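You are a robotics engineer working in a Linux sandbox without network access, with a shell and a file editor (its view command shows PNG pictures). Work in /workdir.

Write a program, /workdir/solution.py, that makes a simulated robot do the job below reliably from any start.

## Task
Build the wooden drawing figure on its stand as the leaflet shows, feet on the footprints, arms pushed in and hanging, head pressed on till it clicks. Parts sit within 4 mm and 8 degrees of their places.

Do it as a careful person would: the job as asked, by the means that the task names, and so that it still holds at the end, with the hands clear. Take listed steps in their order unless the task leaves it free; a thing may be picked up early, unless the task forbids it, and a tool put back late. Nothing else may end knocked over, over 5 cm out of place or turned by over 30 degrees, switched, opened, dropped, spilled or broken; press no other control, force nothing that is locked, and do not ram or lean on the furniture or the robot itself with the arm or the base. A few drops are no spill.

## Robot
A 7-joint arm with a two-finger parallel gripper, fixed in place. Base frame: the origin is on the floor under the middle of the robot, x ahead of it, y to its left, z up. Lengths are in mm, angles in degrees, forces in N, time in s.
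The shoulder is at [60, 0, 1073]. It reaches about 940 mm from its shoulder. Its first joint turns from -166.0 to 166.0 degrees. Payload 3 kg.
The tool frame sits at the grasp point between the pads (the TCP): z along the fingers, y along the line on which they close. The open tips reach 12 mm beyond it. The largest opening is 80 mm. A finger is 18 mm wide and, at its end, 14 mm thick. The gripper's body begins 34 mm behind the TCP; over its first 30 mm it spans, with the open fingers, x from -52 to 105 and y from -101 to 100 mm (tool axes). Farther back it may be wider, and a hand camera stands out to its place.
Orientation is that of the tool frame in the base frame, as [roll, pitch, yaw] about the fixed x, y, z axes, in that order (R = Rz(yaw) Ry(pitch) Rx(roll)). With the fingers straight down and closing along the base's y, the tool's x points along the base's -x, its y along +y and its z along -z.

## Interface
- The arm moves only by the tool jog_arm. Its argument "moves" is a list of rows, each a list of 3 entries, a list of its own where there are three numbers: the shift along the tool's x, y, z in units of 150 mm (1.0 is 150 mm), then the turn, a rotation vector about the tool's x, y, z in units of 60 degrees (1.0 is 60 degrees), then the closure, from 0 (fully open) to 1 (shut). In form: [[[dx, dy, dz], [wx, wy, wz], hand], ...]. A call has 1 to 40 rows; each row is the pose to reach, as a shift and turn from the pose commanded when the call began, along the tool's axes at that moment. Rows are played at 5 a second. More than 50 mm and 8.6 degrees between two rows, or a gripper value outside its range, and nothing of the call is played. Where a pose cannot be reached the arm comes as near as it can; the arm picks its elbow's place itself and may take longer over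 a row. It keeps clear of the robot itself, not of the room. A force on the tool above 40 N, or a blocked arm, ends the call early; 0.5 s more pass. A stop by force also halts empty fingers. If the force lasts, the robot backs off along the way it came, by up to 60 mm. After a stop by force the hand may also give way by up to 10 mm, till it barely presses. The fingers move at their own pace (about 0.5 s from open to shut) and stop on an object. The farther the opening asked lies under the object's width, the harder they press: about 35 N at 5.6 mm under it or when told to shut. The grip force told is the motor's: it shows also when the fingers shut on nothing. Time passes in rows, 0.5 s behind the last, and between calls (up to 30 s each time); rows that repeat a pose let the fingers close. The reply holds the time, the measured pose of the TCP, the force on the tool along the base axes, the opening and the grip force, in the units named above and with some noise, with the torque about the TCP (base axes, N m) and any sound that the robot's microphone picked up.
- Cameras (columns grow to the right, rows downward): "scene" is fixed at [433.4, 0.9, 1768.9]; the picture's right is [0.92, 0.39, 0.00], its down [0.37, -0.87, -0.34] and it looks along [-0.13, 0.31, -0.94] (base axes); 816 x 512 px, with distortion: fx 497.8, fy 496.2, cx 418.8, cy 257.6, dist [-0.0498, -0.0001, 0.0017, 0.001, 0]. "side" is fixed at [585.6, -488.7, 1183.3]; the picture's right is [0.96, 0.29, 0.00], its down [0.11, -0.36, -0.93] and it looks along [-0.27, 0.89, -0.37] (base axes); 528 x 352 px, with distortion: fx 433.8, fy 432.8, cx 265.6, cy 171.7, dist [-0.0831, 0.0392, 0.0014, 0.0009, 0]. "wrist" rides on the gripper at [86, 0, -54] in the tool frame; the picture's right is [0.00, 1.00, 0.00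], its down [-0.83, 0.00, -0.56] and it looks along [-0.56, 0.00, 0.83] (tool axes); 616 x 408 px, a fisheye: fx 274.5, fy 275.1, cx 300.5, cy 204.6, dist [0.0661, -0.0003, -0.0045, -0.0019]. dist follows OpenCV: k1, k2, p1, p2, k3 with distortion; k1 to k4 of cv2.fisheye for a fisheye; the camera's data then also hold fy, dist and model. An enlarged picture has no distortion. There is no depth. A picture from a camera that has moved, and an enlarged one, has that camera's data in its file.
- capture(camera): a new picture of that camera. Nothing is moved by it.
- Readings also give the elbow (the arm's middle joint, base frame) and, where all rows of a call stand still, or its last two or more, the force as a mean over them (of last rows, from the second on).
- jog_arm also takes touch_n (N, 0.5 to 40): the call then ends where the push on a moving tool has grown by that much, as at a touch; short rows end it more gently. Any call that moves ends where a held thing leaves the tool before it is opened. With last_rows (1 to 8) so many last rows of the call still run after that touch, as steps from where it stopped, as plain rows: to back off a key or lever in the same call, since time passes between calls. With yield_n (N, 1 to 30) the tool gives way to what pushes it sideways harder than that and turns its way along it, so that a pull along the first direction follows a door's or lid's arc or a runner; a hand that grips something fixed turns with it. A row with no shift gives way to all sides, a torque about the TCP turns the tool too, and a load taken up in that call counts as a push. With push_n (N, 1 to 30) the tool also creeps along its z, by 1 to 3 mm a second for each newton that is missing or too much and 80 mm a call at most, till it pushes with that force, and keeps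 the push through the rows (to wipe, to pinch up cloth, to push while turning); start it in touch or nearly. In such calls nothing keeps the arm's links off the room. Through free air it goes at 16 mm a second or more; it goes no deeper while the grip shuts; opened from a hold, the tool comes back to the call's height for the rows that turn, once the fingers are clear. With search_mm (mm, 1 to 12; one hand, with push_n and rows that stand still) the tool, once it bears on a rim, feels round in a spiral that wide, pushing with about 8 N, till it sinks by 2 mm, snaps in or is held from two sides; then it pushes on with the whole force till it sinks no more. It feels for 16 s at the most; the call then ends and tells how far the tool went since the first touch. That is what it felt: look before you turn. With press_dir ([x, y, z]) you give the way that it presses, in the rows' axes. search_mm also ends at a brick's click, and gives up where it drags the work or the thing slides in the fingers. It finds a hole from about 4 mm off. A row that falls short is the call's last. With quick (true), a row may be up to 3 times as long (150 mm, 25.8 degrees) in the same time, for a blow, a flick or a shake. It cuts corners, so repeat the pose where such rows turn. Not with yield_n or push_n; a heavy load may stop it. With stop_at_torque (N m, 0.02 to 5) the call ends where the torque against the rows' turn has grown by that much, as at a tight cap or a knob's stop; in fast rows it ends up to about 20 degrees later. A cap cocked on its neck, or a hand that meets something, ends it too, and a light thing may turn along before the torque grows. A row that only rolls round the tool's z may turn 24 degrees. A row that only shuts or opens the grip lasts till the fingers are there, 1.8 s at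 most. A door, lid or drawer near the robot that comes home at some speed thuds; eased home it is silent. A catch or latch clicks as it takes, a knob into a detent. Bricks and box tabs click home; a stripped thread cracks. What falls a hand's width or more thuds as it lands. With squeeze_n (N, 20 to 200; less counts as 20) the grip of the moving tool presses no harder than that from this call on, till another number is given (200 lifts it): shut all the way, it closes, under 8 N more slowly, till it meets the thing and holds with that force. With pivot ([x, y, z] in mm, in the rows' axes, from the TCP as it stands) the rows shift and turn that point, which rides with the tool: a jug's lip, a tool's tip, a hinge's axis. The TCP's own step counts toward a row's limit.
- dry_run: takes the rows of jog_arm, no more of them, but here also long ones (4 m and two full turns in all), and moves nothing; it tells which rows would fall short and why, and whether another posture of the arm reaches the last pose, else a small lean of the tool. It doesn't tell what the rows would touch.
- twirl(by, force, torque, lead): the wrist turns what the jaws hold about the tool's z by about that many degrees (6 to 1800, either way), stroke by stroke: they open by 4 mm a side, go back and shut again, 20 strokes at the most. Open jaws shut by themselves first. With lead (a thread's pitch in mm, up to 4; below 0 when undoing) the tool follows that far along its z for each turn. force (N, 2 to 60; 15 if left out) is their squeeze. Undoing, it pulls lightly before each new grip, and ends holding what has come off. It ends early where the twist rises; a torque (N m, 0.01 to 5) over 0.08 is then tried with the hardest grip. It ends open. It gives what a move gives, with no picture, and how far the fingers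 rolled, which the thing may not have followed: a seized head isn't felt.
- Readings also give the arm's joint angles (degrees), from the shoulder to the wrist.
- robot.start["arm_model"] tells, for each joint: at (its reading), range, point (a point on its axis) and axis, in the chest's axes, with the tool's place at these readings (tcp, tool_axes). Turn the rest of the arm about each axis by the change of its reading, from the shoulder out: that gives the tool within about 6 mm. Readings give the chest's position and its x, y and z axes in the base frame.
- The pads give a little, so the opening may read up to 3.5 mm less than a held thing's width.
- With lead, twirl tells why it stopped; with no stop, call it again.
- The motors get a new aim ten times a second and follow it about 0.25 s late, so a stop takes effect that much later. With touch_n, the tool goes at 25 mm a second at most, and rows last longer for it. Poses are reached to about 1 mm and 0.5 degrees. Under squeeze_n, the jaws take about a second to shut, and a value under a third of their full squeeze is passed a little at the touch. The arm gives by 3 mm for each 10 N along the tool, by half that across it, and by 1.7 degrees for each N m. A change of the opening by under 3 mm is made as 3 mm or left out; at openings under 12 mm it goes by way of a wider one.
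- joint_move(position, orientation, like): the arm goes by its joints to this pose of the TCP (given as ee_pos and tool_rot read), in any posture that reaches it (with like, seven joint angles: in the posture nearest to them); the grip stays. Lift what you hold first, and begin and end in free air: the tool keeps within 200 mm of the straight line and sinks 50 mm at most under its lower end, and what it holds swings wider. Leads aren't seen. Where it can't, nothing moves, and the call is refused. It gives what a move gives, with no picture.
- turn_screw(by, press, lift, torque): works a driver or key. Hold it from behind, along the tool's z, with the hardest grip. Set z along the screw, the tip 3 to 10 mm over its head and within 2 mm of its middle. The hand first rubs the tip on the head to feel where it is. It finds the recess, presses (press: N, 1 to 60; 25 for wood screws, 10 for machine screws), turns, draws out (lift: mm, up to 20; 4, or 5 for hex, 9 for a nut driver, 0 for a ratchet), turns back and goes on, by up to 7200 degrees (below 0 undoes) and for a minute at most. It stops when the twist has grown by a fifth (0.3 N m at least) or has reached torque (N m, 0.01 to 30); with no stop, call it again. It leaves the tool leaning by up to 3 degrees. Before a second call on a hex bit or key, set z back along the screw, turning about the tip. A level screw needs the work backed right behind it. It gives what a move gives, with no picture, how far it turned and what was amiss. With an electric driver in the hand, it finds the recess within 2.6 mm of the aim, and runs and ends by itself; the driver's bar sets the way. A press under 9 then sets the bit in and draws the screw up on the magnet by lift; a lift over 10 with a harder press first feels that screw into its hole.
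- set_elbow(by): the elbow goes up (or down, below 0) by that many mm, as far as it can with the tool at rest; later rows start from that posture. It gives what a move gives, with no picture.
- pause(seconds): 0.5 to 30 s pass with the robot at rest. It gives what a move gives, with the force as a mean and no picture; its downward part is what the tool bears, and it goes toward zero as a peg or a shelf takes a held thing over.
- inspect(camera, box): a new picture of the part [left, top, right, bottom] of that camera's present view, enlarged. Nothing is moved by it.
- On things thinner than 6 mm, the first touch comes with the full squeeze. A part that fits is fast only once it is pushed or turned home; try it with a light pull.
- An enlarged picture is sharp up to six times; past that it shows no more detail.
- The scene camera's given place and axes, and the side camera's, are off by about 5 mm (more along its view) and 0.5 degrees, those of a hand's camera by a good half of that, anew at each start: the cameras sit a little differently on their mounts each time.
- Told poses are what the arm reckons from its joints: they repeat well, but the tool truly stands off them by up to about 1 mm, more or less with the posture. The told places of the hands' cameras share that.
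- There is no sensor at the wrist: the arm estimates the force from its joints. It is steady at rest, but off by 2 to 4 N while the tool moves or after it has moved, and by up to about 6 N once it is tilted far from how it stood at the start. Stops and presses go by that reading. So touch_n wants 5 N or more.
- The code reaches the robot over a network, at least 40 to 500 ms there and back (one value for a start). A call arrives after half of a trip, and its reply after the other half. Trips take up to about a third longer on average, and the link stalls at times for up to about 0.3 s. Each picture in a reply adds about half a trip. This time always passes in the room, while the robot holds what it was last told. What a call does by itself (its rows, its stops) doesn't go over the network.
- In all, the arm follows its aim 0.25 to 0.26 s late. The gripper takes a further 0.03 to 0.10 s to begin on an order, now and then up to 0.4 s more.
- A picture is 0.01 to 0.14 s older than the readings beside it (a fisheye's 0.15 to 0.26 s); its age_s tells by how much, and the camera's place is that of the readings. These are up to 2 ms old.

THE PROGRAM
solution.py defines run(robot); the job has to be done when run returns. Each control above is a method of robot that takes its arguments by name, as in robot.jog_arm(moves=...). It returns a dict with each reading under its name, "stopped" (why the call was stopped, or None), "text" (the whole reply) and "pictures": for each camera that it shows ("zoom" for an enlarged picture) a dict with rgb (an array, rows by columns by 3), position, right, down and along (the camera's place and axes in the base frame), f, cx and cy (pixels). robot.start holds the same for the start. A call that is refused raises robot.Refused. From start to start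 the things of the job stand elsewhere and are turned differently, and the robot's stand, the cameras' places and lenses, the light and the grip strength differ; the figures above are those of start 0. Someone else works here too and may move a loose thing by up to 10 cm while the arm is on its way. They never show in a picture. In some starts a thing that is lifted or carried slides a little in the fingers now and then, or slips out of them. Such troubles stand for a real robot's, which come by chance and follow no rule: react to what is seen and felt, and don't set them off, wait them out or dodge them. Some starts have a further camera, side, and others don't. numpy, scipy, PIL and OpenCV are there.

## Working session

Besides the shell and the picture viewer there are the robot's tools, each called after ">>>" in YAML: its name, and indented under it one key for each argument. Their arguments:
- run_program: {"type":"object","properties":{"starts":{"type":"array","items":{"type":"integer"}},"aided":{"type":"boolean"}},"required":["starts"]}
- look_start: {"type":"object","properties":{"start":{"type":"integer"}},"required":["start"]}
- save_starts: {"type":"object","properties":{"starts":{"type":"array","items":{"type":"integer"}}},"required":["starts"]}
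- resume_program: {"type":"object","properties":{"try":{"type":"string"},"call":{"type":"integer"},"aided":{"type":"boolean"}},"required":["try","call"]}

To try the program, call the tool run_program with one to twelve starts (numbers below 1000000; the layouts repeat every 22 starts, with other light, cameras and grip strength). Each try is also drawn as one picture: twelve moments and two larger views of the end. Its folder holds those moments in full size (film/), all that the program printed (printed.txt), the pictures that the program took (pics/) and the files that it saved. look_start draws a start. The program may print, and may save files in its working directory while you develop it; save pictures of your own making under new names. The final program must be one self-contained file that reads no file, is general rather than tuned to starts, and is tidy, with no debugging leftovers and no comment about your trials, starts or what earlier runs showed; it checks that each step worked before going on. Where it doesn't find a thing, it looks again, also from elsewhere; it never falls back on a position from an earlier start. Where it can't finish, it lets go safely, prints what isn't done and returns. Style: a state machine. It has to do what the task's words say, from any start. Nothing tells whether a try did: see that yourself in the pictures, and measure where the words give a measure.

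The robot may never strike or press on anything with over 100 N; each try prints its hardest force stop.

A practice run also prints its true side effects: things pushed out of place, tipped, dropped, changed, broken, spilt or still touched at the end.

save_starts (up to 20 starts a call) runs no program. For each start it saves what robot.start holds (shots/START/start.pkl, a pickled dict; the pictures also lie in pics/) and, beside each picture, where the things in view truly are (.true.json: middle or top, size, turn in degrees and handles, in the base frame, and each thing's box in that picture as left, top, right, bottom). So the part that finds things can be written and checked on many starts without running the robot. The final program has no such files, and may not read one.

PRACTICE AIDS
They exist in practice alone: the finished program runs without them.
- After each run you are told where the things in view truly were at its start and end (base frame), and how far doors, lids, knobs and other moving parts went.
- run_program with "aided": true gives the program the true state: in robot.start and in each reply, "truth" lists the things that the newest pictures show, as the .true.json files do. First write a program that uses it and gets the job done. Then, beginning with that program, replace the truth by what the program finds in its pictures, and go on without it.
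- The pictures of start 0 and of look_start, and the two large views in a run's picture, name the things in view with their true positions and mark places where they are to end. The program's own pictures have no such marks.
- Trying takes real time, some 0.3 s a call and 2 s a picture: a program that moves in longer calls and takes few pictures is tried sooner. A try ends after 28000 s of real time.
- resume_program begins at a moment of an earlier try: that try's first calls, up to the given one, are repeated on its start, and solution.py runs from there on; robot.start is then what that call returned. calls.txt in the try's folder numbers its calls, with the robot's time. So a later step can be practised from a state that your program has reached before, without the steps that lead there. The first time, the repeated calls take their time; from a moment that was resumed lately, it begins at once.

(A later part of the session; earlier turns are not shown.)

```bash
cd /workdir; cat src/e_room.py src/e_tell.py; cat dev/wrap.py dev/build.sh
```

```text
# ---------------------------------------------------------------------------------------------------- the room

def hand_boxes(gap, margin):
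    """The hand as boxes (low and high corners in the tool frame), grown by `margin` safety margins.

    The fingers come first, then the body, the box at its back, the camera, the flange, its handle and its lead.
    """
    y = gap / 2
    finger = np.array([[-9, y, -8, 9, y + 14, 11.4, 2], [-10, y + 1, -21, 10, y + 21, -8, 2.5],
                       [-11, y + 1, -34, 11, y + 27, -21, 3]])
    boxes = np.vstack([finger, finger[:, [0, 4, 2, 3, 1, 5, 6]] * [1, -1, 1, 1, -1, 1, 1],
                       [[-21, -103, -102, 21, 103, -34, 5], [-32, -50, -102, 32, 50, -76, 5],
                        [-53, -18, -82, 0, 18, -39, 5], [0, -18, -102, 112, 18, -40, 5],
                        [-45, -45, -165, 45, 45, -100, 6], [-66, -72, -150, 0, 0, -106, 4],
                        [-8, 0, -128, 8, 103, -100, 4]]])
    return boxes[:, :3] - margin * boxes[:, 6:], boxes[:, 3:6] + margin * boxes[:, 6:]


def hand_pieces(gap, margin=1):
    corners = box((0, 0, 0), (1, 1, 1))
    return [low + corners * (high - low) for low, high in zip(*hand_boxes(gap, margin))]


class Cloud:
    """Points on things, sorted into cells so that only those near the hand need be looked at."""

    def __init__(self, points, cell=12):
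        _, first, self.cell_of = np.unique(points // cell, axis=0, return_index=True, return_inverse=True)
        self.points, self.span = points.T.astype(np.float32), 1.5 * cell
        self.samples = self.points[:, first]

    def from_hand(self, tools, gap, margin=1):
        """For each tool pose, how far the hand stays from the points (about, 30 at most; below 0 it hits one)."""
        low, high = (corner.astype(np.float32).T[..., None] for corner in hand_boxes(gap, margin))
        middle, half = (low + high) / 2, (high - low) / 2

        def distances(tool, points):
            x, y, z = np.abs((tool[:3, :3].T @ (points - tool[:3, 3:]))[:, None] - middle) - half
            return np.maximum(np.maximum(x, y), z).min(0)

        nearest = []
        for tool in np.reshape(tools, (-1, 4, 4)).astype(np.float32):
            cells = np.flatnonzero(np.abs(self.samples - tool[:3, 3:]).max(0) < 230)
            rough = distances(tool, self.samples[:, cells])
            bound = rough.min(initial=30)
            if bound >= 0:
                near = np.zeros(self.samples.shape[1], bool)
                near[cells[rough < bound + self.span]] = True
                bound = distances(tool, self.points[:, near[self.cell_of.ravel()]]).min(initial=30)
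            nearest.append(bound)
        return np.array(nearest, float)


class Room:
    """What is known of the table and the things on it. `shunned` lists tool poses at which a step went wrong."""

    def __init__(self):
        self.table_height = NOMINAL_TABLE_HEIGHT
        self.table = None
        self.stand = self.leaflet = self.hanger = None
        self.boards, self.loose, self.built = [], [], {}
        self.clutter = np.zeros((0, 3))
        self.shunned = []

    def fixtures(self):
        return [thing for thing in (self.stand, self.leaflet, self.hanger) if thing]

    def parts(self):
        return self.loose + list(self.built.values())

    def ground(self, points):
        """The height of what lies under each point: table, board or stand."""
        height = np.full(points.shape[:-1], float(self.table_height))
        for board in self.boards:
            within = np.all(np.abs(apply(invert(board.T), points)[..., :2]) < board.shape.high[:2] + 2, -1)
            height[within] = board.T[2, 3]
        if self.stand:
            within = np.linalg.norm(points[..., :2] - self.stand.T[:2, 3], axis=-1) < self.stand.shape.high[0] + 2
            height[within] = self.stand.T[2, 3]
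        return height

    def headroom(self, points):
        """How far points are above the ground and before the wall; till the leaflet is seen, above all things."""
        if not self.leaflet:
            return points[..., 2] - self.table_height - TALLEST_THING
        before_wall = self.leaflet.shape.high[1] - apply(invert(self.leaflet.T), points)[..., 1]
        return np.minimum(points[..., 2] - self.ground(points), before_wall)

    def obstacles(self, without=None):
        pins = [apply(board.T, BOARD_PINS) for board in self.boards
                if not self.hanger or np.linalg.norm(self.hanger.T[:3, 3] - board.T[:3, 3]) > 200]
        things = [thing.skin for thing in self.fixtures() + self.parts() if thing is not without]
        return np.vstack([self.clutter] + pins + things)

    def drawn(self, name):
        """A slot's pose as the leaflet shows it."""
        return self.stand.T @ SLOTS[name].T

    def seat(self, slot):
        """A slot's pose on its carriers as they were last seen."""
        T = self.drawn(slot.name)
        if not slot.carriers:
            return T
        if slot.kind == "arm":
            return self.built["chest block"].T @ invert(self.drawn("chest block")) @ T
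        tips = [Z * self.built[name].shape.high[2] for name in slot.carriers]
        seen = np.array([apply(self.built[name].T, tip) for name, tip in zip(slot.carriers, tips)])
        drawn = np.array([apply(self.drawn(name), tip) for name, tip in zip(slot.carriers, tips)])
        twist = azimuth_of((seen[-1] - seen[0]) @ T[:3, :3]) if len(tips) > 1 else 0
        return moved(T @ turn(Z, twist), np.mean(seen - drawn, 0))

    def misfit(self, slot):
        """How far a built part stands out of its seat, and how far it is turned about its peg where that matters."""
        local = invert(self.seat(slot)) @ self.built[slot.name].T
        return local[:3, 3] @ slot.axis, 0.0 if slot.kind in ROUND else rotation_vector(local[:3, :3]) @ slot.axis

    def sits_within(self, slot, most_out, most_spin):
        out, spin = self.misfit(slot)
        return out <= most_out and abs(spin) <= most_spin

    def open_slots(self):
        """The empty slots of the first step that is not done."""
        return next(filter(None, ([slot for slot in step if slot.name not in self.built] for step in STEPS)), [])

    def with_built(self, part, slot):
        """The room as it will be once this loose part is in that slot."""
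        room = copy.copy(self)
        room.loose = [other for other in self.loose if other is not part]
        room.built = {**self.built, slot.name: Thing(slot.kind, self.seat(slot))}
        return room


class Clearance:
    """Tells how near the robot comes to the room's things, leaving one of them out."""

    def __init__(self, room, chain, without=None):
        self.room, self.chain = room, chain
        points = np.vstack([room.obstacles(without), np.zeros(3)])
        self.cloud, self.tree = Cloud(points), cKDTree(points)

    def of_hand(self, tools, gaps):
        """The hand's distance from things at these poses and openings; below 0 also in the ground or the wall."""
        tools = np.reshape(tools, (-1, 4, 4))
        gaps, distance = np.broadcast_to(gaps, len(tools)), np.zeros(len(tools))
        for gap in np.unique(gaps):
            rows = np.flatnonzero(gaps == gap)
            depth = self.room.headroom(apply(tools[rows], np.vstack(hand_pieces(gap)))).min(1)
            distance[rows] = np.where(depth < 0, depth, np.inf)
            rows = rows[depth > -5]
            distance[rows] = np.minimum(distance[rows], self.cloud.from_hand(tools[rows], gap))
        return distance

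    def of_load(self, poses, shape):
        """The distance from things of a carried part at these poses."""
        points = apply(np.reshape(poses, (-1, 4, 4)), shape.skin[::3])
        return np.minimum(self.tree.query(points, distance_upper_bound=60)[0].min(1), 60) - 2

    def of_links(self, q):
        """The distance from things of the wrist and the forearm, taken as balls."""
        tools, joints, directions = self.chain.forward(q)
        elbow, wrist, hinge = joints[:, 3], joints[:, 4], directions[:, 5]
        balls = [(apply(tools, [[0, 0, z]])[:, 0], 55) for z in (-190, -245)]
        balls += [(wrist + side * hinge, 66) for side in (-65, 0, 65)]
        balls += [(wrist + share * (elbow - wrist), 95) for share in (0.25, 0.5, 0.75, 1)]
        return np.min([np.minimum(self.tree.query(centre, distance_upper_bound=radius + 30)[0],
                                  self.room.headroom(centre)) - radius for centre, radius in balls], 0)


# ---------------------------------------------------------------------------------------------------- measuring

FINE = (4, 2, 1, 0.5, 0.5)
WIDE = (12, 7, 4, 2, 1, 0.5)


def best_fit(fit_from, guess, other_guesses):
    """The fit from a guess; if that is poor, the best of it and of the fits from other guesses."""
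    fit = fit_from(guess, FINE)
    if fit.support > GOOD_SUPPORT:
        return fit
    fits = [fit] + [fit_from(T, WIDE) for T in [guess, *other_guesses]]
    return max(fits, key=lambda fit: fit.support * min(1.0, fit.seen / (0.6 * fits[0].seen + 1)))


def masks_of(views, things):
    """For each view, where the hand or one of these things is."""
    pieces = [piece for thing in things for piece in thing.pieces]
    return [view.covered | view.silhouette(pieces, 3) for view in views]


def measure_loose(views, room, part):
    """The fit of a loose part near where it was last seen."""
    upright = part.T[2, 2] > 0.999
    weight = doubt((4, 4, 0.7 if len(views) > 1 else 0.05), (0.1, 0.1, 5) if upright else (0.5, 0.5, 5))
    hidden = hiding_masks(views, part, room.parts() + [room.hanger] * bool(room.hanger))
    return best_fit(lambda T, reaches: fit_pose(views, part.shape.pieces, T, weight, reaches, hidden=hidden),
                    part.T, [])


def measure_held(view, tool, part):
    """The fit of the part in the jaws, which may have slid or turned between the pads."""
    weight = doubt((1.5, 1, 1.5), (1, 3, 1), tool[:3, :3])
    slid = [moved(turn(tool[:3, 1], angle, tool[:3, 3]) @ part.T, -Z * drop)
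            for angle in (0, 12, -12, 25, -25, 40, -40) for drop in (0, 9)]
    return best_fit(lambda T, reaches: fit_pose([view], part.shape.pieces, T, weight, reaches), part.T, slid[1:])


def measure_built(views, room, slot, turning=True):
    """The fit of a built part, which may stand out of its seat or, if `turning`, be turned about its peg."""
    part = room.built[slot.name]
    free = slot.axis ** 2 * (turning and slot.kind not in ROUND)
    weight = doubt((3, 3, 3), (1 if slot.kind == "arm" else 0.1) + 10 * free, part.T[:3, :3])
    hidden = masks_of(views, [other for other in room.parts() + [room.hanger] if other and other is not part])
    turned = [part.T @ turn(slot.axis, a) for a in (15, -15, 30, -30, 50, -50, 75, -75)] if free.any() else []
    return best_fit(lambda T, reaches: fit_pose(views, part.shape.pieces, T, weight, reaches, hidden=hidden,
                                                pivot=np.zeros(3)), part.T, turned)


def measure_lean(view, room, towards):
    """The fit of the figure's trunk and head, which may lean about the feet towards this side or away from it."""
    trunk = [room.built[name] for name in TRUNK if name in room.built]
    pieces = [piece for part in trunk for piece in part.pieces]
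    hidden = masks_of([view], [part for part in room.parts() if part not in trunk])
    weight = doubt((0.002,) * 3, (0.001, 0.001, 2), axes(np.cross(Z, towards), Z))
    return fit_pose([view], pieces, np.eye(4), weight, (9, 7, 4, 2, 1, 0.5), hidden=hidden, pivot=room.stand.T[:3, 3])


def measure_footprints(views, room):
    """The fit of the stand, by what shows of its footprints."""
    hidden, weight = masks_of(views, room.parts()), doubt((3, 3, 0.7), (0.01, 0.01, 0.05))
    return best_fit(lambda T, reaches: fit_pose(views, FOOTPRINTS, T, weight, reaches, cream, hidden), room.stand.T, [])


def find_figure(views, room):
    """The pose of the stand, with what is built on it, after it may have been moved; or None."""
    stand = find_stand(views, room.table_height, room.stand.T[:3, 3], 150)
    if not stand or not room.built:
        return stand and stand.T
    pieces = [apply(invert(room.stand.T), piece) for part in room.built.values() for piece in part.pieces]
    upright, weight = pose(stand.T[:3, 3], room.stand.T[:3, :3]), doubt((3, 3, 0.01), (0.001, 0.001, 10))
    upright[2, 3] = room.stand.T[2, 3]
    fit = best_fit(lambda T, reaches: fit_pose(views, pieces, T, weight, reaches), upright,
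                   [upright @ turn(Z, yaw) for yaw in range(20, 360, 20)])
    return fit.T if fit.support > LEAST_SUPPORT else stand.T


# ======================================================================== development only
import time as _time, pickle as _pickle, traceback as _tb, json as _json
np.set_printoptions(precision=1, suppress=True, linewidth=200)
_S = dict(n=0, calls=0, truth=None, clock=0, t0=_time.time(), job=None, fits=[])
class _Robot:
    def __init__(s, r): s._r = r; s.start = r.start; s.Refused = r.Refused
    def __getattr__(s, name):
        f = getattr(s._r, name)
        def call(**a):
            try: rep = f(**a)
            except s.Refused as e:
                _S['calls'] += 1; print('      REFUSED', name, e, {k: np.round(v) for k, v in a.items() if k != 'moves'}, 'from', np.round(_S['rep']['joint angles'])); raise
            _S['calls'] += 1; _S['clock'] = rep.get('clock', _S['clock'])
            if 'truth' in rep: _S['truth'] = rep['truth']
            if rep.get('heard'): print('      heard', rep['heard'], 'call', _S['calls'])
            if rep.get('stopped') and 'touch_n' not in a: print('      stopped', rep['stopped'], rep.get('contact_force'))
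            if 'contact_force' in rep: _S['rep'] = rep; _S['F'] = rep['contact_force']
            if a.get('touch_n', 0) > 20: print('      push', a['touch_n'], rep['stopped'], rep['contact_force'], rep['ee_pos'])
            return rep
        return call
def _patch(cls, name, after):
    f = getattr(cls, name) if isinstance(cls, type) else cls[name]
    def g(*a, **k):
        r = f(*a, **k); after(r, *a, **k); return r
    g.__name__ = name
    setattr(cls, name, g) if isinstance(cls, type) else cls.__setitem__(name, g)
def _tag(v, *a, **k): v.call = _S['calls']; v.at = a[0].at.copy(); v.gap = a[0].gap
_patch(Hand, 'photograph', _tag)
def _save(tag, views, pieces, fit):
    ims = []
    for v in views:
        im = np.clip(v.rgb[..., ::-1], 0, 255).astype(np.uint8).copy(); im[v.covered] //= 2
        for u in v.outline([apply(fit.T, p) for p in pieces], 9)[1]:
            cv2.circle(im, (int(u[0] * 16), int(u[1] * 16)), 20, (255, 0, 255), -1, cv2.LINE_AA, 4)
        ims.append(cv2.resize(im, (520, 520), interpolation=cv2.INTER_AREA))
    ims = ims[-6:]
    cv2.imwrite('f%04d_%s.jpg' % (_S['calls'], tag.replace(' ', '_')), np.hstack(ims), [cv2.IMWRITE_JPEG_QUALITY, 80])
def _d(T0, T1, R=np.eye(3), at=np.zeros(3)):
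    return '%s %s' % ((apply(T1, at) - apply(T0, at)) @ R, rotation_vector(T1[:3, :3] @ T0[:3, :3].T) @ R)
def _ml(fit, views, room, part):
    print('    loose %-11s n%d sup %.2f/%d d %s' % (part.kind, len(views), fit.support, fit.seen, _d(part.T, fit.T, at=part.shape.middle)))
    _save('loose ' + part.kind, views, part.shape.pieces, fit)
def _mh(fit, view, tool, part):
    print('    held  %-11s sup %.2f/%d d %s gap %.1f' % (part.kind, fit.support, fit.seen, _d(part.T, fit.T, tool[:3, :3], apply(invert(part.T), tool[:3, 3])), view.gap))
    _save('held ' + part.kind, [view], part.shape.pieces, fit)
def _mb(fit, views, room, slot, turning=True):
    D = room.drawn(slot.name)
    print('    built %-15s n%d sup %.2f/%d vs drawn %s' % (slot.name, len(views), fit.support, fit.seen, _d(D, fit.T, room.stand.T[:3, :3])))
    if not turning or slot.name == list(room.built)[-1] or fit.support < 0.5: _save('built ' + slot.name, views, SHAPES[slot.kind].pieces, fit)
def _mf(fit, views, room):
    print('    prints n%d sup %.2f/%d d %s' % (len(views), fit.support, fit.seen, _d(room.stand.T, fit.T))); _save('prints', views, FOOTPRINTS, fit)
for _n, _f in (('measure_loose', _ml), ('measure_held', _mh), ('measure_built', _mb), ('measure_footprints', _mf)): _patch(globals(), _n, _f)
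_patch(globals(), 'fit_mount', lambda r, *a: print('    mount', r[0][:3, 3], rotation_vector(r[0][:3, :3]).round(2).tolist(), 'sup %.2f' % r[1].support, 'stand', r[1].T[:3, 3], round(azimuth_of(r[1].T[:3, 0]), 1)))
_patch(globals(), 'find_parts', lambda r, *a: print('    parts', [(p.kind, p.middle.round().astype(int).tolist(), round(angle_between(p.T[:3, 2], Z))) for p in r[0]], 'strays', len(r[1])))
_patch(globals(), 'shows_strays', lambda r, *a: r and print('    strays seen'))
_patch(Job, 'press', lambda r, s, seated, force: print('    press %d -> h %.1f F %s gap %.1f' % (force, r, _S['rep']['contact_force'], s.hand.gap)))
_patch(Job, 'tool_at_joint', lambda r, s, by: abs(by @ s.plan.goal.out) < 0.01 and print('    hover err', ((lambda e: e - s.plan.goal.out * (e @ s.plan.goal.out))((s.hand.at - r)[:3, 3])).round(2).tolist(), 'hop', by))
_patch(Job, 'lean', lambda r, s: print('    lean %.1f' % r, 'F', _S.get('F')))
_patch(globals(), 'measure_lean', lambda fit, view, room, t: (print('    leanfit %.2f/%d' % (fit.support, fit.seen), end=''), _save('lean', [view], [p for n in TRUNK for p in room.built[n].pieces], fit)))
_patch(Job, 'sights', lambda r, s, target, h, c: print('    sights h %.0f' % h, [((p - r[0])[:3, 3].round().astype(int).tolist(), round(float(s.hand.would_see([p], target)[0]), 2)) for p in r[1]]))
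def _describe(plan, room):
    G = plan.grip.on(plan.part); P = plan.goal.T @ plan.grip.T; S = room.stand.T
    return '%s tilt %.0f cost %.2f | z %.1f open %.0f/%.0f tw %d%s | pick lean %.0f | place lean %.0f from %.0f cam %s spin %d | exit %s' % (plan.goal.slot.name if plan.goal.slot else 'REST ' + plan.part.kind, angle_between(plan.part.T[:3, 2], Z), plan.cost, plan.grip.T[2, 3], plan.grip.width, plan.grip.opening, plan.grip.twist, ' over' * plan.grip.overhead, lean_of(G), lean_of(P), azimuth_of(-P[:3, 2] @ S[:3, :3]), 'up' if P[2, 0] > 0.05 else 'down' if P[2, 0] < -.05 else '-', plan.goal.spin, np.round(plan.exit[-1]) if len(plan.exit) else '')
def _dump(job, state):
    h = job.hand
    d = dict(room=job.room, plan=job.plan, zones=job.zones, way_back=job.way_back, at_figure=job.at_figure, clicked=job.clicked, counts=job.counts, state=state,
             hand={k: getattr(h, k) for k in ('closure', 'load', 'camera', 'camera_offset', 'rested', 'mount', 'gains', 'at', 'q', 'gap')}, chain=vars(h.chain), lens={k: (v if k != 'rgb' else np.zeros(v.shape, bool)[:, :, :0]) for k, v in h.lens.items()})
    def plain(o, memo={}):
        if isinstance(o, (Thing, Room, Plan, Grip, Goal, TableTop)):
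            if id(o) not in seen: seen[id(o)] = r = {'__cls': type(o).__name__}; r.update({k: plain(v) for k, v in vars(o).items()})
            return seen[id(o)]
        if isinstance(o, Slot): return {'__slot': o.name}
        if isinstance(o, dict): return {k: plain(v) for k, v in o.items()}
        if isinstance(o, list): return [plain(v) for v in o]
        if isinstance(o, np.ndarray) and o.size > 20000 and o.dtype == float: return o.astype(np.float16)
        return o
    seen = {}
    import lzma
    open('s%04d_%s.xz' % (_S['calls'], state), 'wb').write(lzma.compress(_pickle.dumps(plain(d)), preset=0))
def _unplain(o, seen):
    if isinstance(o, dict):
        if '__slot' in o: return SLOTS[o['__slot']]
        if '__cls' in o:
            if id(o) not in seen:
                seen[id(o)] = r = object.__new__(globals()[o['__cls']]); vars(r).update({k: _unplain(v, seen) for k, v in o.items() if k != '__cls'})
            return seen[id(o)]
        return {k: _unplain(v, seen) for k, v in o.items()}
    if isinstance(o, list): return [_unplain(v, seen) for v in o]
    if isinstance(o, np.ndarray) and o.dtype == np.float16: return o.astype(float)
    return o
def _undump(blob):
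    import lzma
    return _unplain(_pickle.loads(lzma.decompress(blob)), {})
_RESUME = None
def run(robot):
    robot = _Robot(robot); first = 'find_stand'
    if _RESUME:
        import base64
        d = _undump(base64.b64decode(_RESUME[1])); _S['calls'] = _RESUME[0]
        job = object.__new__(Job); h = object.__new__(Hand); h.robot = robot; h.chain = object.__new__(Chain); vars(h.chain).update(d['chain']); h.lens = d['lens']; vars(h).update(d['hand']); h.stopped = None; h.heard = ''
        job.robot, job.hand, job.chain, job.room = robot, h, h.chain, d['room']; job.pilot = Pilot(h, job.room); job.counts = Counter(d['counts'])
        for k in ('plan', 'zones', 'way_back', 'at_figure'): setattr(job, k, d[k])
        first = d['state']; job.clicked = d.get('clicked', False); job.room.shunned = getattr(job.room, 'shunned', [])
        if job.room.table and not hasattr(job.room.table, 'plain'): job.room.table.plain = job.room.table.inland
    else: job = Job(robot)
    state = getattr(job, first); troubles = []; plan = None
    while state:
        name = state.__name__
        if job.plan is not plan and job.plan: plan = job.plan; print('  PLAN', _describe(plan, job.room))
        print('[%d|%.0fs|%.0f] %s' % (_S['calls'], _S['clock'], _time.time() - _S['t0'], name))
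        if name in ('choose', 'approach', 'check', 'check_hold', 'align', 'recover', 'survey', 'set_on', 'push_in', 'press_head'): _dump(job, name)
        if _STOP and _STOP(job, name): break
        try: state = state()
        except Trouble as trouble:
            print('  TROUBLE %s: %s' % (name, trouble)); troubles.append('%d %s: %s' % (_S['calls'], name, str(trouble)[:60])); state = job.after_trouble(state)
        except Exception:
            print(_tb.format_exc()[-900:]); break
    print('TROUBLES', troubles); print('MISFIT', {n: np.round(job.room.misfit(SLOTS[n]), 1).tolist() for n in job.room.built}); job.report()
_STOP = None
#!/bin/bash
# build.sh final | dev [extra python] | resume RUNDIR CALL STATE [extra python]
cd /workdir
cat src/[a-y]_*.py > solution.py
[ "$1" = final ] && exit
cat dev/wrap.py >> solution.py
if [ "$1" = resume ]; then
  f=$(ls runs/$2*/s$(printf %04d $3)_$4.xz runs/$2*/*/s$(printf %04d $3)_$4.xz 2>/dev/null | head -1)
  echo "_RESUME = ($3, '$(base64 -w0 $f)')" >> solution.py; echo "$5" >> solution.py
else echo "$2" >> solution.py; fi
python -c "import ast;ast.parse(open('solution.py').read())"
```

```bash
cd /workdir; cat src/c_vision.py; cat dev/lib.py dev/s7.py dev/ed.py
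```

```text
# ---------------------------------------------------------------------------------------------------- pictures

def ramp(x, low, high):
    return np.clip((x - low) / (high - low), 0, 1)


def colour_traits(rgb):
    """Warmth (red over blue), redness beyond that of the parts' wood, and brightness of balanced colours."""
    red, green, blue = np.moveaxis(np.log(rgb + 14), -1, 0)
    return red - blue, red - green - 0.39 * (red - blue), rgb[..., 1]


def wood(rgb):
    warmth, redness, light = colour_traits(rgb)
    return ramp(warmth, 0.17, 0.31) * ramp(redness, 0.1, 0.055) * ramp(redness, -0.115, -0.07) * ramp(light, 12, 28)


def cream(rgb):
    warmth, redness, light = colour_traits(rgb)
    return ramp(redness, 0.03, -0.02) * ramp(warmth, 0.03, 0.1) * ramp(light, 30, 50)


def brown(rgb):
    return ramp(colour_traits(rgb)[1], 0.015, 0.05)


def green(rgb):
    warmth, redness, _ = colour_traits(rgb)
    return ramp(redness, -0.04, -0.08) * ramp(warmth, 0.2, 0.12)


def grey(rgb):
    warmth, redness, light = colour_traits(rgb)
    return ramp(np.abs(redness), 0.07, 0.04) * ramp(warmth, 0.22, 0.12) * ramp(light, 45, 75)


def dark(rgb):
    warmth, redness, light = colour_traits(rgb)
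    return ramp(light, 125, 85) * ramp(warmth, 0.08, 0.0) * ramp(redness, -0.07, -0.04)


def white_balance(rgb, otherwise):
    """Channel gains that make the grey boards neutral, judged from the green table top."""
    pixels = cv2.blur(rgb, (5, 5))[::4, ::4].reshape(-1, 3) + 1.0
    u, v = np.log(pixels[:, 0] / pixels[:, 1]), np.log(pixels[:, 2] / pixels[:, 1])
    table = (u + v < -0.18) & (u < 0.02) & (pixels[:, 1] > 60) & (pixels[:, 1] < 235)
    if table.mean() < 0.04:
        return otherwise
    return np.exp([-0.145 - np.median(u[table]), 0, -0.09 - np.median(v[table])])


def balanced(rgb, gains):
    """Balanced colours; where bright light has cut off the red, it is made up from green and blue."""
    colours = (rgb * gains).astype(np.float32)
    red = (colours[..., 1] + 14) ** (1 / 0.61) / (colours[..., 2] + 14) ** (0.39 / 0.61) - 14
    colours[..., 0] = np.where(rgb[..., 0] > 243, np.maximum(colours[..., 0], red), colours[..., 0])
    return colours


def camera_pose(picture):
    R = np.column_stack([picture["right"], picture["down"], picture["along"]])
    return pose(picture["position"], Rotation.from_matrix(R).as_matrix())


class View:
    """A picture without distortion, with its camera's pose; `covered` marks where the hand is in the way."""

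    def __init__(self, picture, gains):
        rgb, self.f = picture["rgb"], picture["f"]
        self.centre = np.array([picture["cx"], picture["cy"]], float)
        self.size = np.array(rgb.shape[1::-1])
        if any(picture.get("dist", ())):
            K = np.array([[self.f, 0, self.centre[0]], [0, picture["fy"], self.centre[1]], [0, 0, 1]])
            plain = np.array([[self.f, 0, self.centre[0]], [0, self.f, self.centre[1]], [0, 0, 1]])
            rgb = cv2.undistort(rgb, K, np.array(picture["dist"], float), None, plain)
        self.gains = white_balance(rgb, gains)
        self.rgb = cv2.GaussianBlur(balanced(rgb, self.gains), (0, 0), 0.8)
        self.told = self.T = camera_pose(picture)
        self.covered = np.zeros(rgb.shape[:2], bool)
        self.maps = {}

    def colour_map(self, colour):
        """How much each pixel has this colour; not a number where it tells nothing."""
        if colour not in self.maps:
            self.maps[colour] = np.where(self.covered, np.nan, colour(self.rgb)).astype(np.float32)
        return self.maps[colour]

    def project(self, points):
        local = (np.asarray(points) - self.T[:3, 3]) @ self.T[:3, :3]
        return self.f * local[..., :2] / np.maximum(local[..., 2:], 5) + self.centre

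    def sample(self, image, pixels, outside):
        """The image's values at these pixels."""
        column, row = np.moveaxis(np.rint(pixels).astype(int), -1, 0)
        within = (column >= 0) & (row >= 0) & (column < self.size[0]) & (row < self.size[1])
        return np.where(within, image[row * within, column * within], outside)

    def on_plane(self, pixels, height):
        rays = np.column_stack([(pixels - self.centre) / self.f, np.ones(len(pixels))]) @ self.T[:3, :3].T
        return self.T[:3, 3] + rays * ((height - self.T[2, 3]) / np.minimum(rays[:, 2:], -1e-3))

    def scale(self, point):
        """Pixels for each mm at this point."""
        return self.f / max((point - self.T[:3, 3]) @ self.T[:3, 2], 5)

    def silhouette(self, pieces, grow=0):
        mask = np.zeros(self.covered.shape, np.uint8)
        for piece in pieces:
            if ((piece - self.T[:3, 3]) @ self.T[:3, 2]).max() > 5:
                hull = cv2.convexHull(np.rint(np.clip(self.project(piece), -2e4, 2e4) * 8).astype(np.int32))
                cv2.fillConvexPoly(mask, hull, 1, shift=3)
        if grow:
            mask = cv2.dilate(mask, cv2.getStructuringElement(cv2.MORPH_ELLIPSE, (2 * grow + 1,) * 2))
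        return mask > 0

    def outline(self, pieces, step):
        """Points on the outline of a body, with their pixels and outward normals in the picture."""
        found, polygons = [], []
        for number, piece in enumerate(pieces):
            pixels = self.project(piece)
            hull = cv2.convexHull(pixels.astype(np.float32), returnPoints=False)[:, 0]
            if len(hull) < 3:
                continue
            sides = pixels[np.roll(hull, -1)] - pixels[hull]
            lengths = np.linalg.norm(sides, axis=1) + 1e-9
            normals = sides[:, ::-1] * [1, -1] / lengths[:, None]
            ends = np.cumsum(lengths)
            stations = np.arange(step / 2, min(ends[-1], 1500 * step), step)
            side = np.searchsorted(ends, stations)
            back = ((ends[side] - stations) / lengths[side])[:, None]
            points = piece[hull[side]] * back + piece[np.roll(hull, -1)[side]] * (1 - back)
            found.append(np.column_stack([points, normals[side], np.full(len(side), number)]))
            polygons.append((number, normals, np.sum(normals * pixels[hull], 1)))
        found = np.vstack(found + [np.zeros((0, 6))])
        points, normals, owner = found[:, :3], found[:, 3:5], found[:, 5]
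        pixels = self.project(points)
        free = np.ones(len(points), bool)
        for number, sides, offsets in polygons:
            free &= (owner == number) | (((pixels + normals) @ sides.T - offsets).max(1) > 0)
        return points[free], pixels[free], normals[free]

    def edges(self, pixels, normals, reach, colour):
        """Along each normal, the offset to the likeliest edge of a body of this colour, and how clear it is."""
        steps = np.arange(-reach - 4, reach + 5)
        line = (pixels[:, None] + steps[:, None] * normals[:, None]).astype(np.float32)
        rgb = cv2.remap(self.rgb, line[..., 0], line[..., 1], cv2.INTER_LINEAR, borderMode=cv2.BORDER_REPLICATE)
        likeness, level = colour(rgb), np.log(rgb + 30)
        i, rows = np.arange(4, len(steps) - 4), np.arange(len(pixels))
        jump = level[:, i + 1] - level[:, i - 1]
        change = np.linalg.norm(jump - 0.6 * jump.mean(2, keepdims=True), axis=2)
        inner, outer = (likeness[:, i - 2] + likeness[:, i - 3]) / 2, (likeness[:, i + 3] + likeness[:, i + 4]) / 2
        clear = inner * (1 - 0.8 * outer) * change / (change + 0.06)
        best = np.argmax(clear * np.exp(-0.5 * (steps[i] / reach) ** 2), 1)
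        at = i[best]
        first, last = rgb[rows, at - 3], rgb[rows, at + 3]
        span = (first - last)[:, None]
        share = np.sum((rgb[rows[:, None], at[:, None] + np.arange(-2, 3)] - last[:, None]) * span, 2)
        share = np.clip(share / (np.sum(span ** 2, 2) + 1e-6), 0, 1)
        return steps[at] - 2.5 + share.sum(1), clear[rows, best]

    def match(self, pieces, reach, colour, hidden, step):
        """Outline points that can be seen, their normals, the offsets to the edges and the edges' clearness."""
        points, pixels, normals = self.outline(pieces, step)
        seen = ~(self.sample(hidden, pixels - 3 * normals, True) | self.sample(hidden, pixels + 3 * normals, True))
        if not seen.any():
            return points[seen], normals[seen], np.zeros(0), np.zeros(0)
        return (points[seen], normals[seen]) + self.edges(pixels[seen], normals[seen], reach, colour)

    def pull(self, points, normals):
        """How many pixels each point moves along its normal for each mm that it moves in the room."""
        local = (points - self.T[:3, 3]) @ self.T[:3, :3]
        slope = np.column_stack([normals, -np.sum(normals * local[:, :2], 1) / local[:, 2]])
        return (slope * (self.f / local[:, 2:])) @ self.T[:3, :3].T


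def doubt(along, about, R=np.eye(3)):
    """The weight of a guess of a pose that is this many mm and degrees unsure, along and about the axes R."""
    weight = np.zeros((6, 6))
    weight[:3, :3] = R @ np.diag(np.ones(3) / np.square(along)) @ R.T
    weight[3:, 3:] = R @ np.diag(np.ones(3) / np.square(about)) @ R.T
    return weight


@dataclass
class Fit:
    T: np.ndarray
    support: float
    seen: int


def edge_equations(view, pieces, about, reach, colour, hidden, step):
    """One row for each outline point: how it moves with the body (6 numbers), its offset from the edge, the edge's
    clearness, and the offsets that count as usual and as right."""
    scale = view.scale(about)
    span = int(np.clip(reach * scale, 3, 70))
    points, normals, offsets, clear = view.match(pieces, span, colour, hidden, step)
    pull, ones = view.pull(points, normals), np.ones(len(points))
    return np.column_stack([pull, np.radians(np.cross(points - about, pull)), offsets, clear,
                            ones * max(0.7, span / 5), ones * max(1.5, 0.3 * scale)])


def robust_move(rows, weight, away):
    """The move that best meets the rows and a guess, heeding stray rows little, and which rows it meets."""
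    J, (offsets, clear, spread, tolerance) = rows[:, :-4], rows[:, -4:].T
    move = np.zeros(len(away))
    for widen in (3, 2, 1.4, 1, 1):
        trust = ramp(clear, 0.05, 0.45) / (1 + ((offsets - J @ move) / (spread * widen)) ** 2) ** 1.5
        trust = trust / (2 * spread) ** 2
        move = np.linalg.solve((J.T * trust) @ J + weight, (J.T * trust) @ offsets - weight @ away)
    return move, (np.abs(offsets - J @ move) < tolerance) & (clear > 0.08)


def fit_pose(views, pieces, guess, weight, reaches, colour=wood, hidden=None, step=5, pivot=None):
    """Moves a body from a guess till its outline lies on the edges in the views, sought within `reaches` (mm).

    The guess's weight holds for the body's middle or for `pivot`. The result's support is the share of the visible
    outline that found an edge.
    """
    hidden = hidden or [view.covered for view in views]
    corners = np.vstack(pieces)
    middle = (corners.min(0) + corners.max(0)) / 2 if pivot is None else pivot
    T, agreed = guess, np.zeros(0)
    for reach in reaches:
        about, placed = apply(T, middle), [apply(T, p) for p in pieces]
        rows = np.vstack([edge_equations(view, placed, about, reach, colour, mask, step)
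                          for view, mask in zip(views, hidden)])
        away = np.r_[about - apply(guess, middle), rotation_vector(T[:3, :3] @ guess[:3, :3].T)]
        move, agreed = robust_move(rows, weight, away)
        T = moved(turn(move[3:], 1, about) @ T, move[:3])
    return Fit(T, float(agreed.mean()) if len(agreed) else 0.0, len(agreed))


def fit_mount(views, stand):
    """How the hand camera truly sits on its mount, from views of the footprints; with the fit of the stand.

    The unknowns are the stand's move, the mount's error and, for each view, how far the arm stands off its readings.
    """
    spread = np.r_[50, 50, 50, 0.01, 0.01, 50, 2.5, 2.5, 4, 0.35, 0.35, 0.35, np.full(3 * len(views), 0.5)]
    error = np.zeros(len(spread))
    for reach in (10, 8, 6, 4, 2, 1, 0.6, 0.6):
        mount, about, rows = moved(turn(error[9:12], 1), error[6:9]), stand[:3, 3], []
        for view, stray, own in zip(views, error[12:].reshape(-1, 3), np.eye(len(views))):
            view.T = moved(view.told @ mount, stray)
            body = edge_equations(view, [apply(stand, p) for p in FOOTPRINTS], about, reach, cream, view.covered, 6)
            pull, R = body[:, :3], view.T[:3, :3]
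            swing = body[:, 3:6] + np.radians(np.cross(about - view.T[:3, 3], pull))
            rows.append(np.column_stack([body[:, :6], -pull @ R, -swing @ R, np.kron(own, -pull), body[:, 6:]]))
        move, agreed = robust_move(np.vstack(rows), np.diag(spread ** -2), error)
        stand = moved(turn(move[3:6], 1, about) @ stand, move[:3])
        error[6:] += move[6:]
    return mount, Fit(stand, float(agreed.mean()) if len(agreed) else 0.0, len(agreed))
import glob,json,pickle,time,sys
_src=''.join(open(f).read() for f in sorted(glob.glob('/workdir/src/[a-y]_*.py')))
open('/tmp/_all.py','w').write(_src)
exec(compile(_src,'/tmp/_all.py','exec'))
np.set_printoptions(precision=2,suppress=True,linewidth=170)
def loadview(f,mount=None):
    z=json.load(open(f[:-3]+'json')); z['rgb']=cv2.imread(f)[...,::-1].copy(); v=View(z,np.ones(3))
    if mount is not None: v.T=v.told@mount
    return v
def mount_of(m): return pose(m[:3],Rotation.from_rotvec(m[3:],degrees=True).as_matrix())
def overlay(v,bodies,size=None,step=6,gain=1.0):
    im=np.clip(v.rgb[...,::-1]*gain,0,255).astype(np.uint8).copy()
    for k,pcs in enumerate(bodies):
        for u in v.outline(pcs,step)[1]: cv2.circle(im,(int(u[0]*16),int(u[1]*16)),14,[(255,0,255),(255,255,0),(0,0,255),(255,0,0)][k%4],-1,cv2.LINE_AA,4)
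    return im if size is None else cv2.resize(im,(size,int(size*im.shape[0]/im.shape[1])),interpolation=cv2.INTER_AREA)
def sheet(ims,cols,name='/tmp/m.png'):
    H=max(i.shape[0] for i in ims); W=max(i.shape[1] for i in ims); M=np.zeros((-(-len(ims)//cols)*H,cols*W,3),np.uint8)
    for k,i in enumerate(ims): M[k//cols*H:k//cols*H+i.shape[0],k%cols*W:k%cols*W+i.shape[1]]=i if i.ndim==3 else i[...,None]
    cv2.imwrite(name,M)
def loadrun(d,mount=None):
    log=json.load(open(d+'/log.json')); F=sorted(glob.glob(d+'/pics/*zoom.png')); out={}; g=np.ones(3)
    for tag,e in log.items():
        f=F[e['n']]; z=json.load(open(f[:-3]+'json')); z['rgb']=cv2.imread(f)[...,::-1].copy(); v=View(z,g); g=v.gains
        if mount is not None: v.T=v.told@mount
        v.covered=v.silhouette([apply(np.array(e['at']),p) for p in hand_pieces(e['gap'],0.5)[:7]],2); out[tag]=v
    return out
RUNS=sorted(glob.glob('/workdir/runs/01[67]_*'),key=lambda d:int(d.split('start')[1]))
exec(open('/workdir/dev/wrap.py').read().split('def _unplain')[1].join(['def _unplain','']).split('_RESUME = None')[0].replace('_pickle','pickle'))
def state(run,call,name): return _undump(open(glob.glob('/workdir/runs/%s*/s%04d_%s.xz'%(run,call,name))[0],'rb').read())
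def zoomviews(run,mount):
    out=[]; g=np.ones(3)
    for f in sorted(glob.glob('/workdir/runs/%s*/pics/*zoom.png'%run)):
        z=json.load(open(f[:-3]+'json')); z['rgb']=cv2.imread(f)[...,::-1].copy(); v=View(z,g); g=v.gains; v.T=v.told@mount; v.file=f; out.append(v)
    return out
def inspects(run):
    d=glob.glob('/workdir/runs/%s*'%run)[0]
    calls=[int(l.split()[0]) for l in open(d+'/calls.txt') if 'inspect' in l]
    F=sorted(glob.glob(d+'/pics/*zoom.png'),key=lambda f:int(f.split('/')[-1].split('_')[0]))
    n=min(len(calls),len(F)); return dict(zip(calls[-n:],F[-n:]))
def view_at(run,call,hand,gap):
    I=inspects(run); c=min(k for k in I if k>=call); z=json.load(open(I[c][:-3]+'json')); z['rgb']=cv2.imread(I[c])[...,::-1].copy()
    v=View(z,hand['gains']); v.told=moved(v.told,-hand.get('camera_offset',0*Z)); v.T=v.told@hand['mount']; v.at=v.told@invert(hand['camera']); v.call=c; v.gap=gap
    v.covered=v.silhouette([apply(v.at,p) for p in hand_pieces(gap,0.5)[:7]],2); return v
from lib import *
import os
def held_view(f):
    run=f.split('/')[-2]; c=int(os.path.basename(f)[1:5]); d=state(run,c,'push_in'); I=inspects(run); h=d['hand']
    calls=[k for k in I if k<=c]; v=view_at(run,calls[-1],h,h['gap']); return d,v,run,calls
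if __name__=='__main__':
    ims=[]
    for f in sorted(glob.glob('../runs/030_start*/s*push_in.xz')):
        d,v,run,calls=held_view(f); part=Thing('arm',v.at@d['hand']['load'].T)
        im=overlay(v,[part.pieces],None,5,1.8); e=cv2.morphologyEx(v.covered.astype(np.uint8),cv2.MORPH_GRADIENT,np.ones((2,2),np.uint8))>0; im[e]=(0,255,0)
        u=v.project(apply(part.T,[8,0,-5])); r=int(38*v.scale(part.T[:3,3])); crop=cv2.getRectSubPix(im,(2*r,2*r),tuple(map(float,u)))
        ims.append(cv2.resize(crop,(390,390),interpolation=cv2.INTER_CUBIC)); print(f[8:],'scale %.1f'%v.scale(part.T[:3,3]),'ball in tool',d['hand']['load'].T[:3,3])
    sheet(ims,4)
def sub(f,a,b,n=1):
    f='/workdir/'+f; s=open(f).read(); assert s.count(a)>=1,(f,a[:70]); open(f,'w').write(s.replace(a,b) if n==0 else s.replace(a,b,n))
def between(f,a,b,new):
    f='/workdir/'+f; s=open(f).read(); i=s.index(a); j=s.index(b,i); open(f,'w').write(s[:i]+new+s[j:])
A,B,C,D,E,T,H,G,J,W='src/a_head.py src/b_chain.py src/c_vision.py src/d_find.py src/e_room.py src/e_tell.py src/f_hand.py src/g_plan.py src/h_job.py dev/wrap.py'.split()
```

```bash
cd /workdir/dev; python s7.py; ls ../runs/030_start1 | head -150 | tr '\n' ' '
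```

```text
030_start0/s0610_push_in.xz scale 9.6 ball in tool [43.31  0.23 -0.89]
030_start0/s0731_push_in.xz scale 3.1 ball in tool [-64.41  -0.57  -4.03]
030_start1/s0623_push_in.xz scale 2.8 ball in tool [-28.89  -0.03  -3.59]
030_start2/s0702_push_in.xz scale 2.8 ball in tool [-44.87  -0.43  -4.09]
030_start2/s0878_push_in.xz scale 3.4 ball in tool [-65.46  -0.14  -5.11]
030_start2/s0930_push_in.xz scale 3.4 ball in tool [-66.39   0.03  -4.26]
030_start2/s1039_push_in.xz scale 9.5 ball in tool [43.77 -0.53  5.88]
calls.txt f0092_loose_lower_leg.jpg f0095_loose_lower_leg.jpg f0105_held_lower_leg.jpg f0111_prints.jpg f0120_held_lower_leg.jpg f0121_prints.jpg f0143_built_left_lower_leg.jpg f0149_loose_lower_leg.jpg f0152_loose_lower_leg.jpg f0161_held_lower_leg.jpg f0167_prints.jpg f0176_held_lower_leg.jpg f0177_prints.jpg f0197_built_right_lower_leg.jpg f0203_loose_thigh.jpg f0206_loose_thigh.jpg f0214_held_thigh.jpg f0220_built_right_lower_leg.jpg f0229_held_thigh.jpg f0230_built_right_lower_leg.jpg f0251_built_right_thigh.jpg f0256_loose_thigh.jpg f0259_loose_thigh.jpg f0273_held_thigh.jpg f0279_built_left_lower_leg.jpg f0288_held_thigh.jpg f0289_built_left_lower_leg.jpg f0308_built_left_thigh.jpg f0315_loose_hip_block.jpg f0318_loose_hip_block.jpg f0329_held_hip_block.jpg f0335_built_left_thigh.jpg f0335_built_right_thigh.jpg f0344_held_hip_block.jpg f0345_built_left_thigh.jpg f0345_built_right_thigh.jpg f0366_built_hip_block.jpg f0371_loose_waist_ball.jpg f0374_loose_waist_ball.jpg f0384_held_waist_ball.jpg f0390_built_hip_block.jpg f0399_held_waist_ball.jpg f0400_built_hip_block.jpg f0418_built_waist_ball.jpg f0426_loose_chest_block.jpg f0429_loose_chest_block.jpg f0437_held_chest_block.jpg f0443_built_hip_block.jpg f0452_held_chest_block.jpg f0453_built_hip_block.jpg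 f0474_built_chest_block.jpg f0480_loose_head.jpg f0507_loose_head.jpg f0510_loose_head.jpg f0520_held_head.jpg f0526_built_chest_block.jpg f0535_held_head.jpg f0536_built_chest_block.jpg f0561_built_head.jpg f0569_built_head.jpg f0586_built_head.jpg f0591_loose_arm.jpg f0594_loose_arm.jpg f0607_held_arm.jpg f0613_built_chest_block.jpg f0622_held_arm.jpg f0623_built_chest_block.jpg f0628_lean.jpg f0631_lean.jpg f0637_lean.jpg f0640_lean.jpg f0646_lean.jpg f0649_lean.jpg f0652_lean.jpg f0675_built_right_arm.jpg f0685_built_right_arm.jpg f0710_built_right_arm.jpg f0720_built_right_arm.jpg f0745_built_right_arm.jpg f0755_built_right_arm.jpg f0780_built_right_arm.jpg f0786_loose_arm.jpg f0789_loose_arm.jpg f0812_held_arm.jpg f0846_loose_arm.jpg f0849_loose_arm.jpg f0887_loose_arm.jpg f0890_loose_arm.jpg f0904_held_arm.jpg f0911_held_arm.jpg f0912_built_chest_block.jpg f0933_held_arm.jpg f0957_held_arm.jpg f0962_held_arm.jpg f0997_loose_arm.jpg f1000_loose_arm.jpg f1010_held_arm.jpg film film.png pics printed.txt s0039_choose.xz s0039_survey.xz s0063_choose.xz s0063_survey.xz s0086_approach.xz s0086_choose.xz s0103_check_hold.xz s0106_align.xz s0121_set_on.xz s0128_check.xz s0143_approach.xz s0143_choose.xz s0159_check_hold.xz s0162_align.xz s0177_set_on.xz s0184_check.xz s0197_approach.xz s0197_choose.xz s0212_check_hold.xz s0215_align.xz s0230_set_on.xz s0237_check.xz s0251_approach.xz s0251_choose.xz s0271_check_hold.xz s0274_align.xz s0289_set_on.xz s0296_check.xz s0308_approach.xz s0308_choose.xz s0327_check_hold.xz s0330_align.xz s0345_set_on.xz s0352_check.xz s0366_approach.xz s0366_choose.xz s0382_check_hold.xz s0385_align.xz s0400_set_on.xz s0407_check.xz s0418_approach.xz s0418_choose.xz s0435_check_hold.xz s0438_align.xz s0453_set_on.xz s0460_check.xz s0474_approach.xz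 s0474_choose.xz 
```

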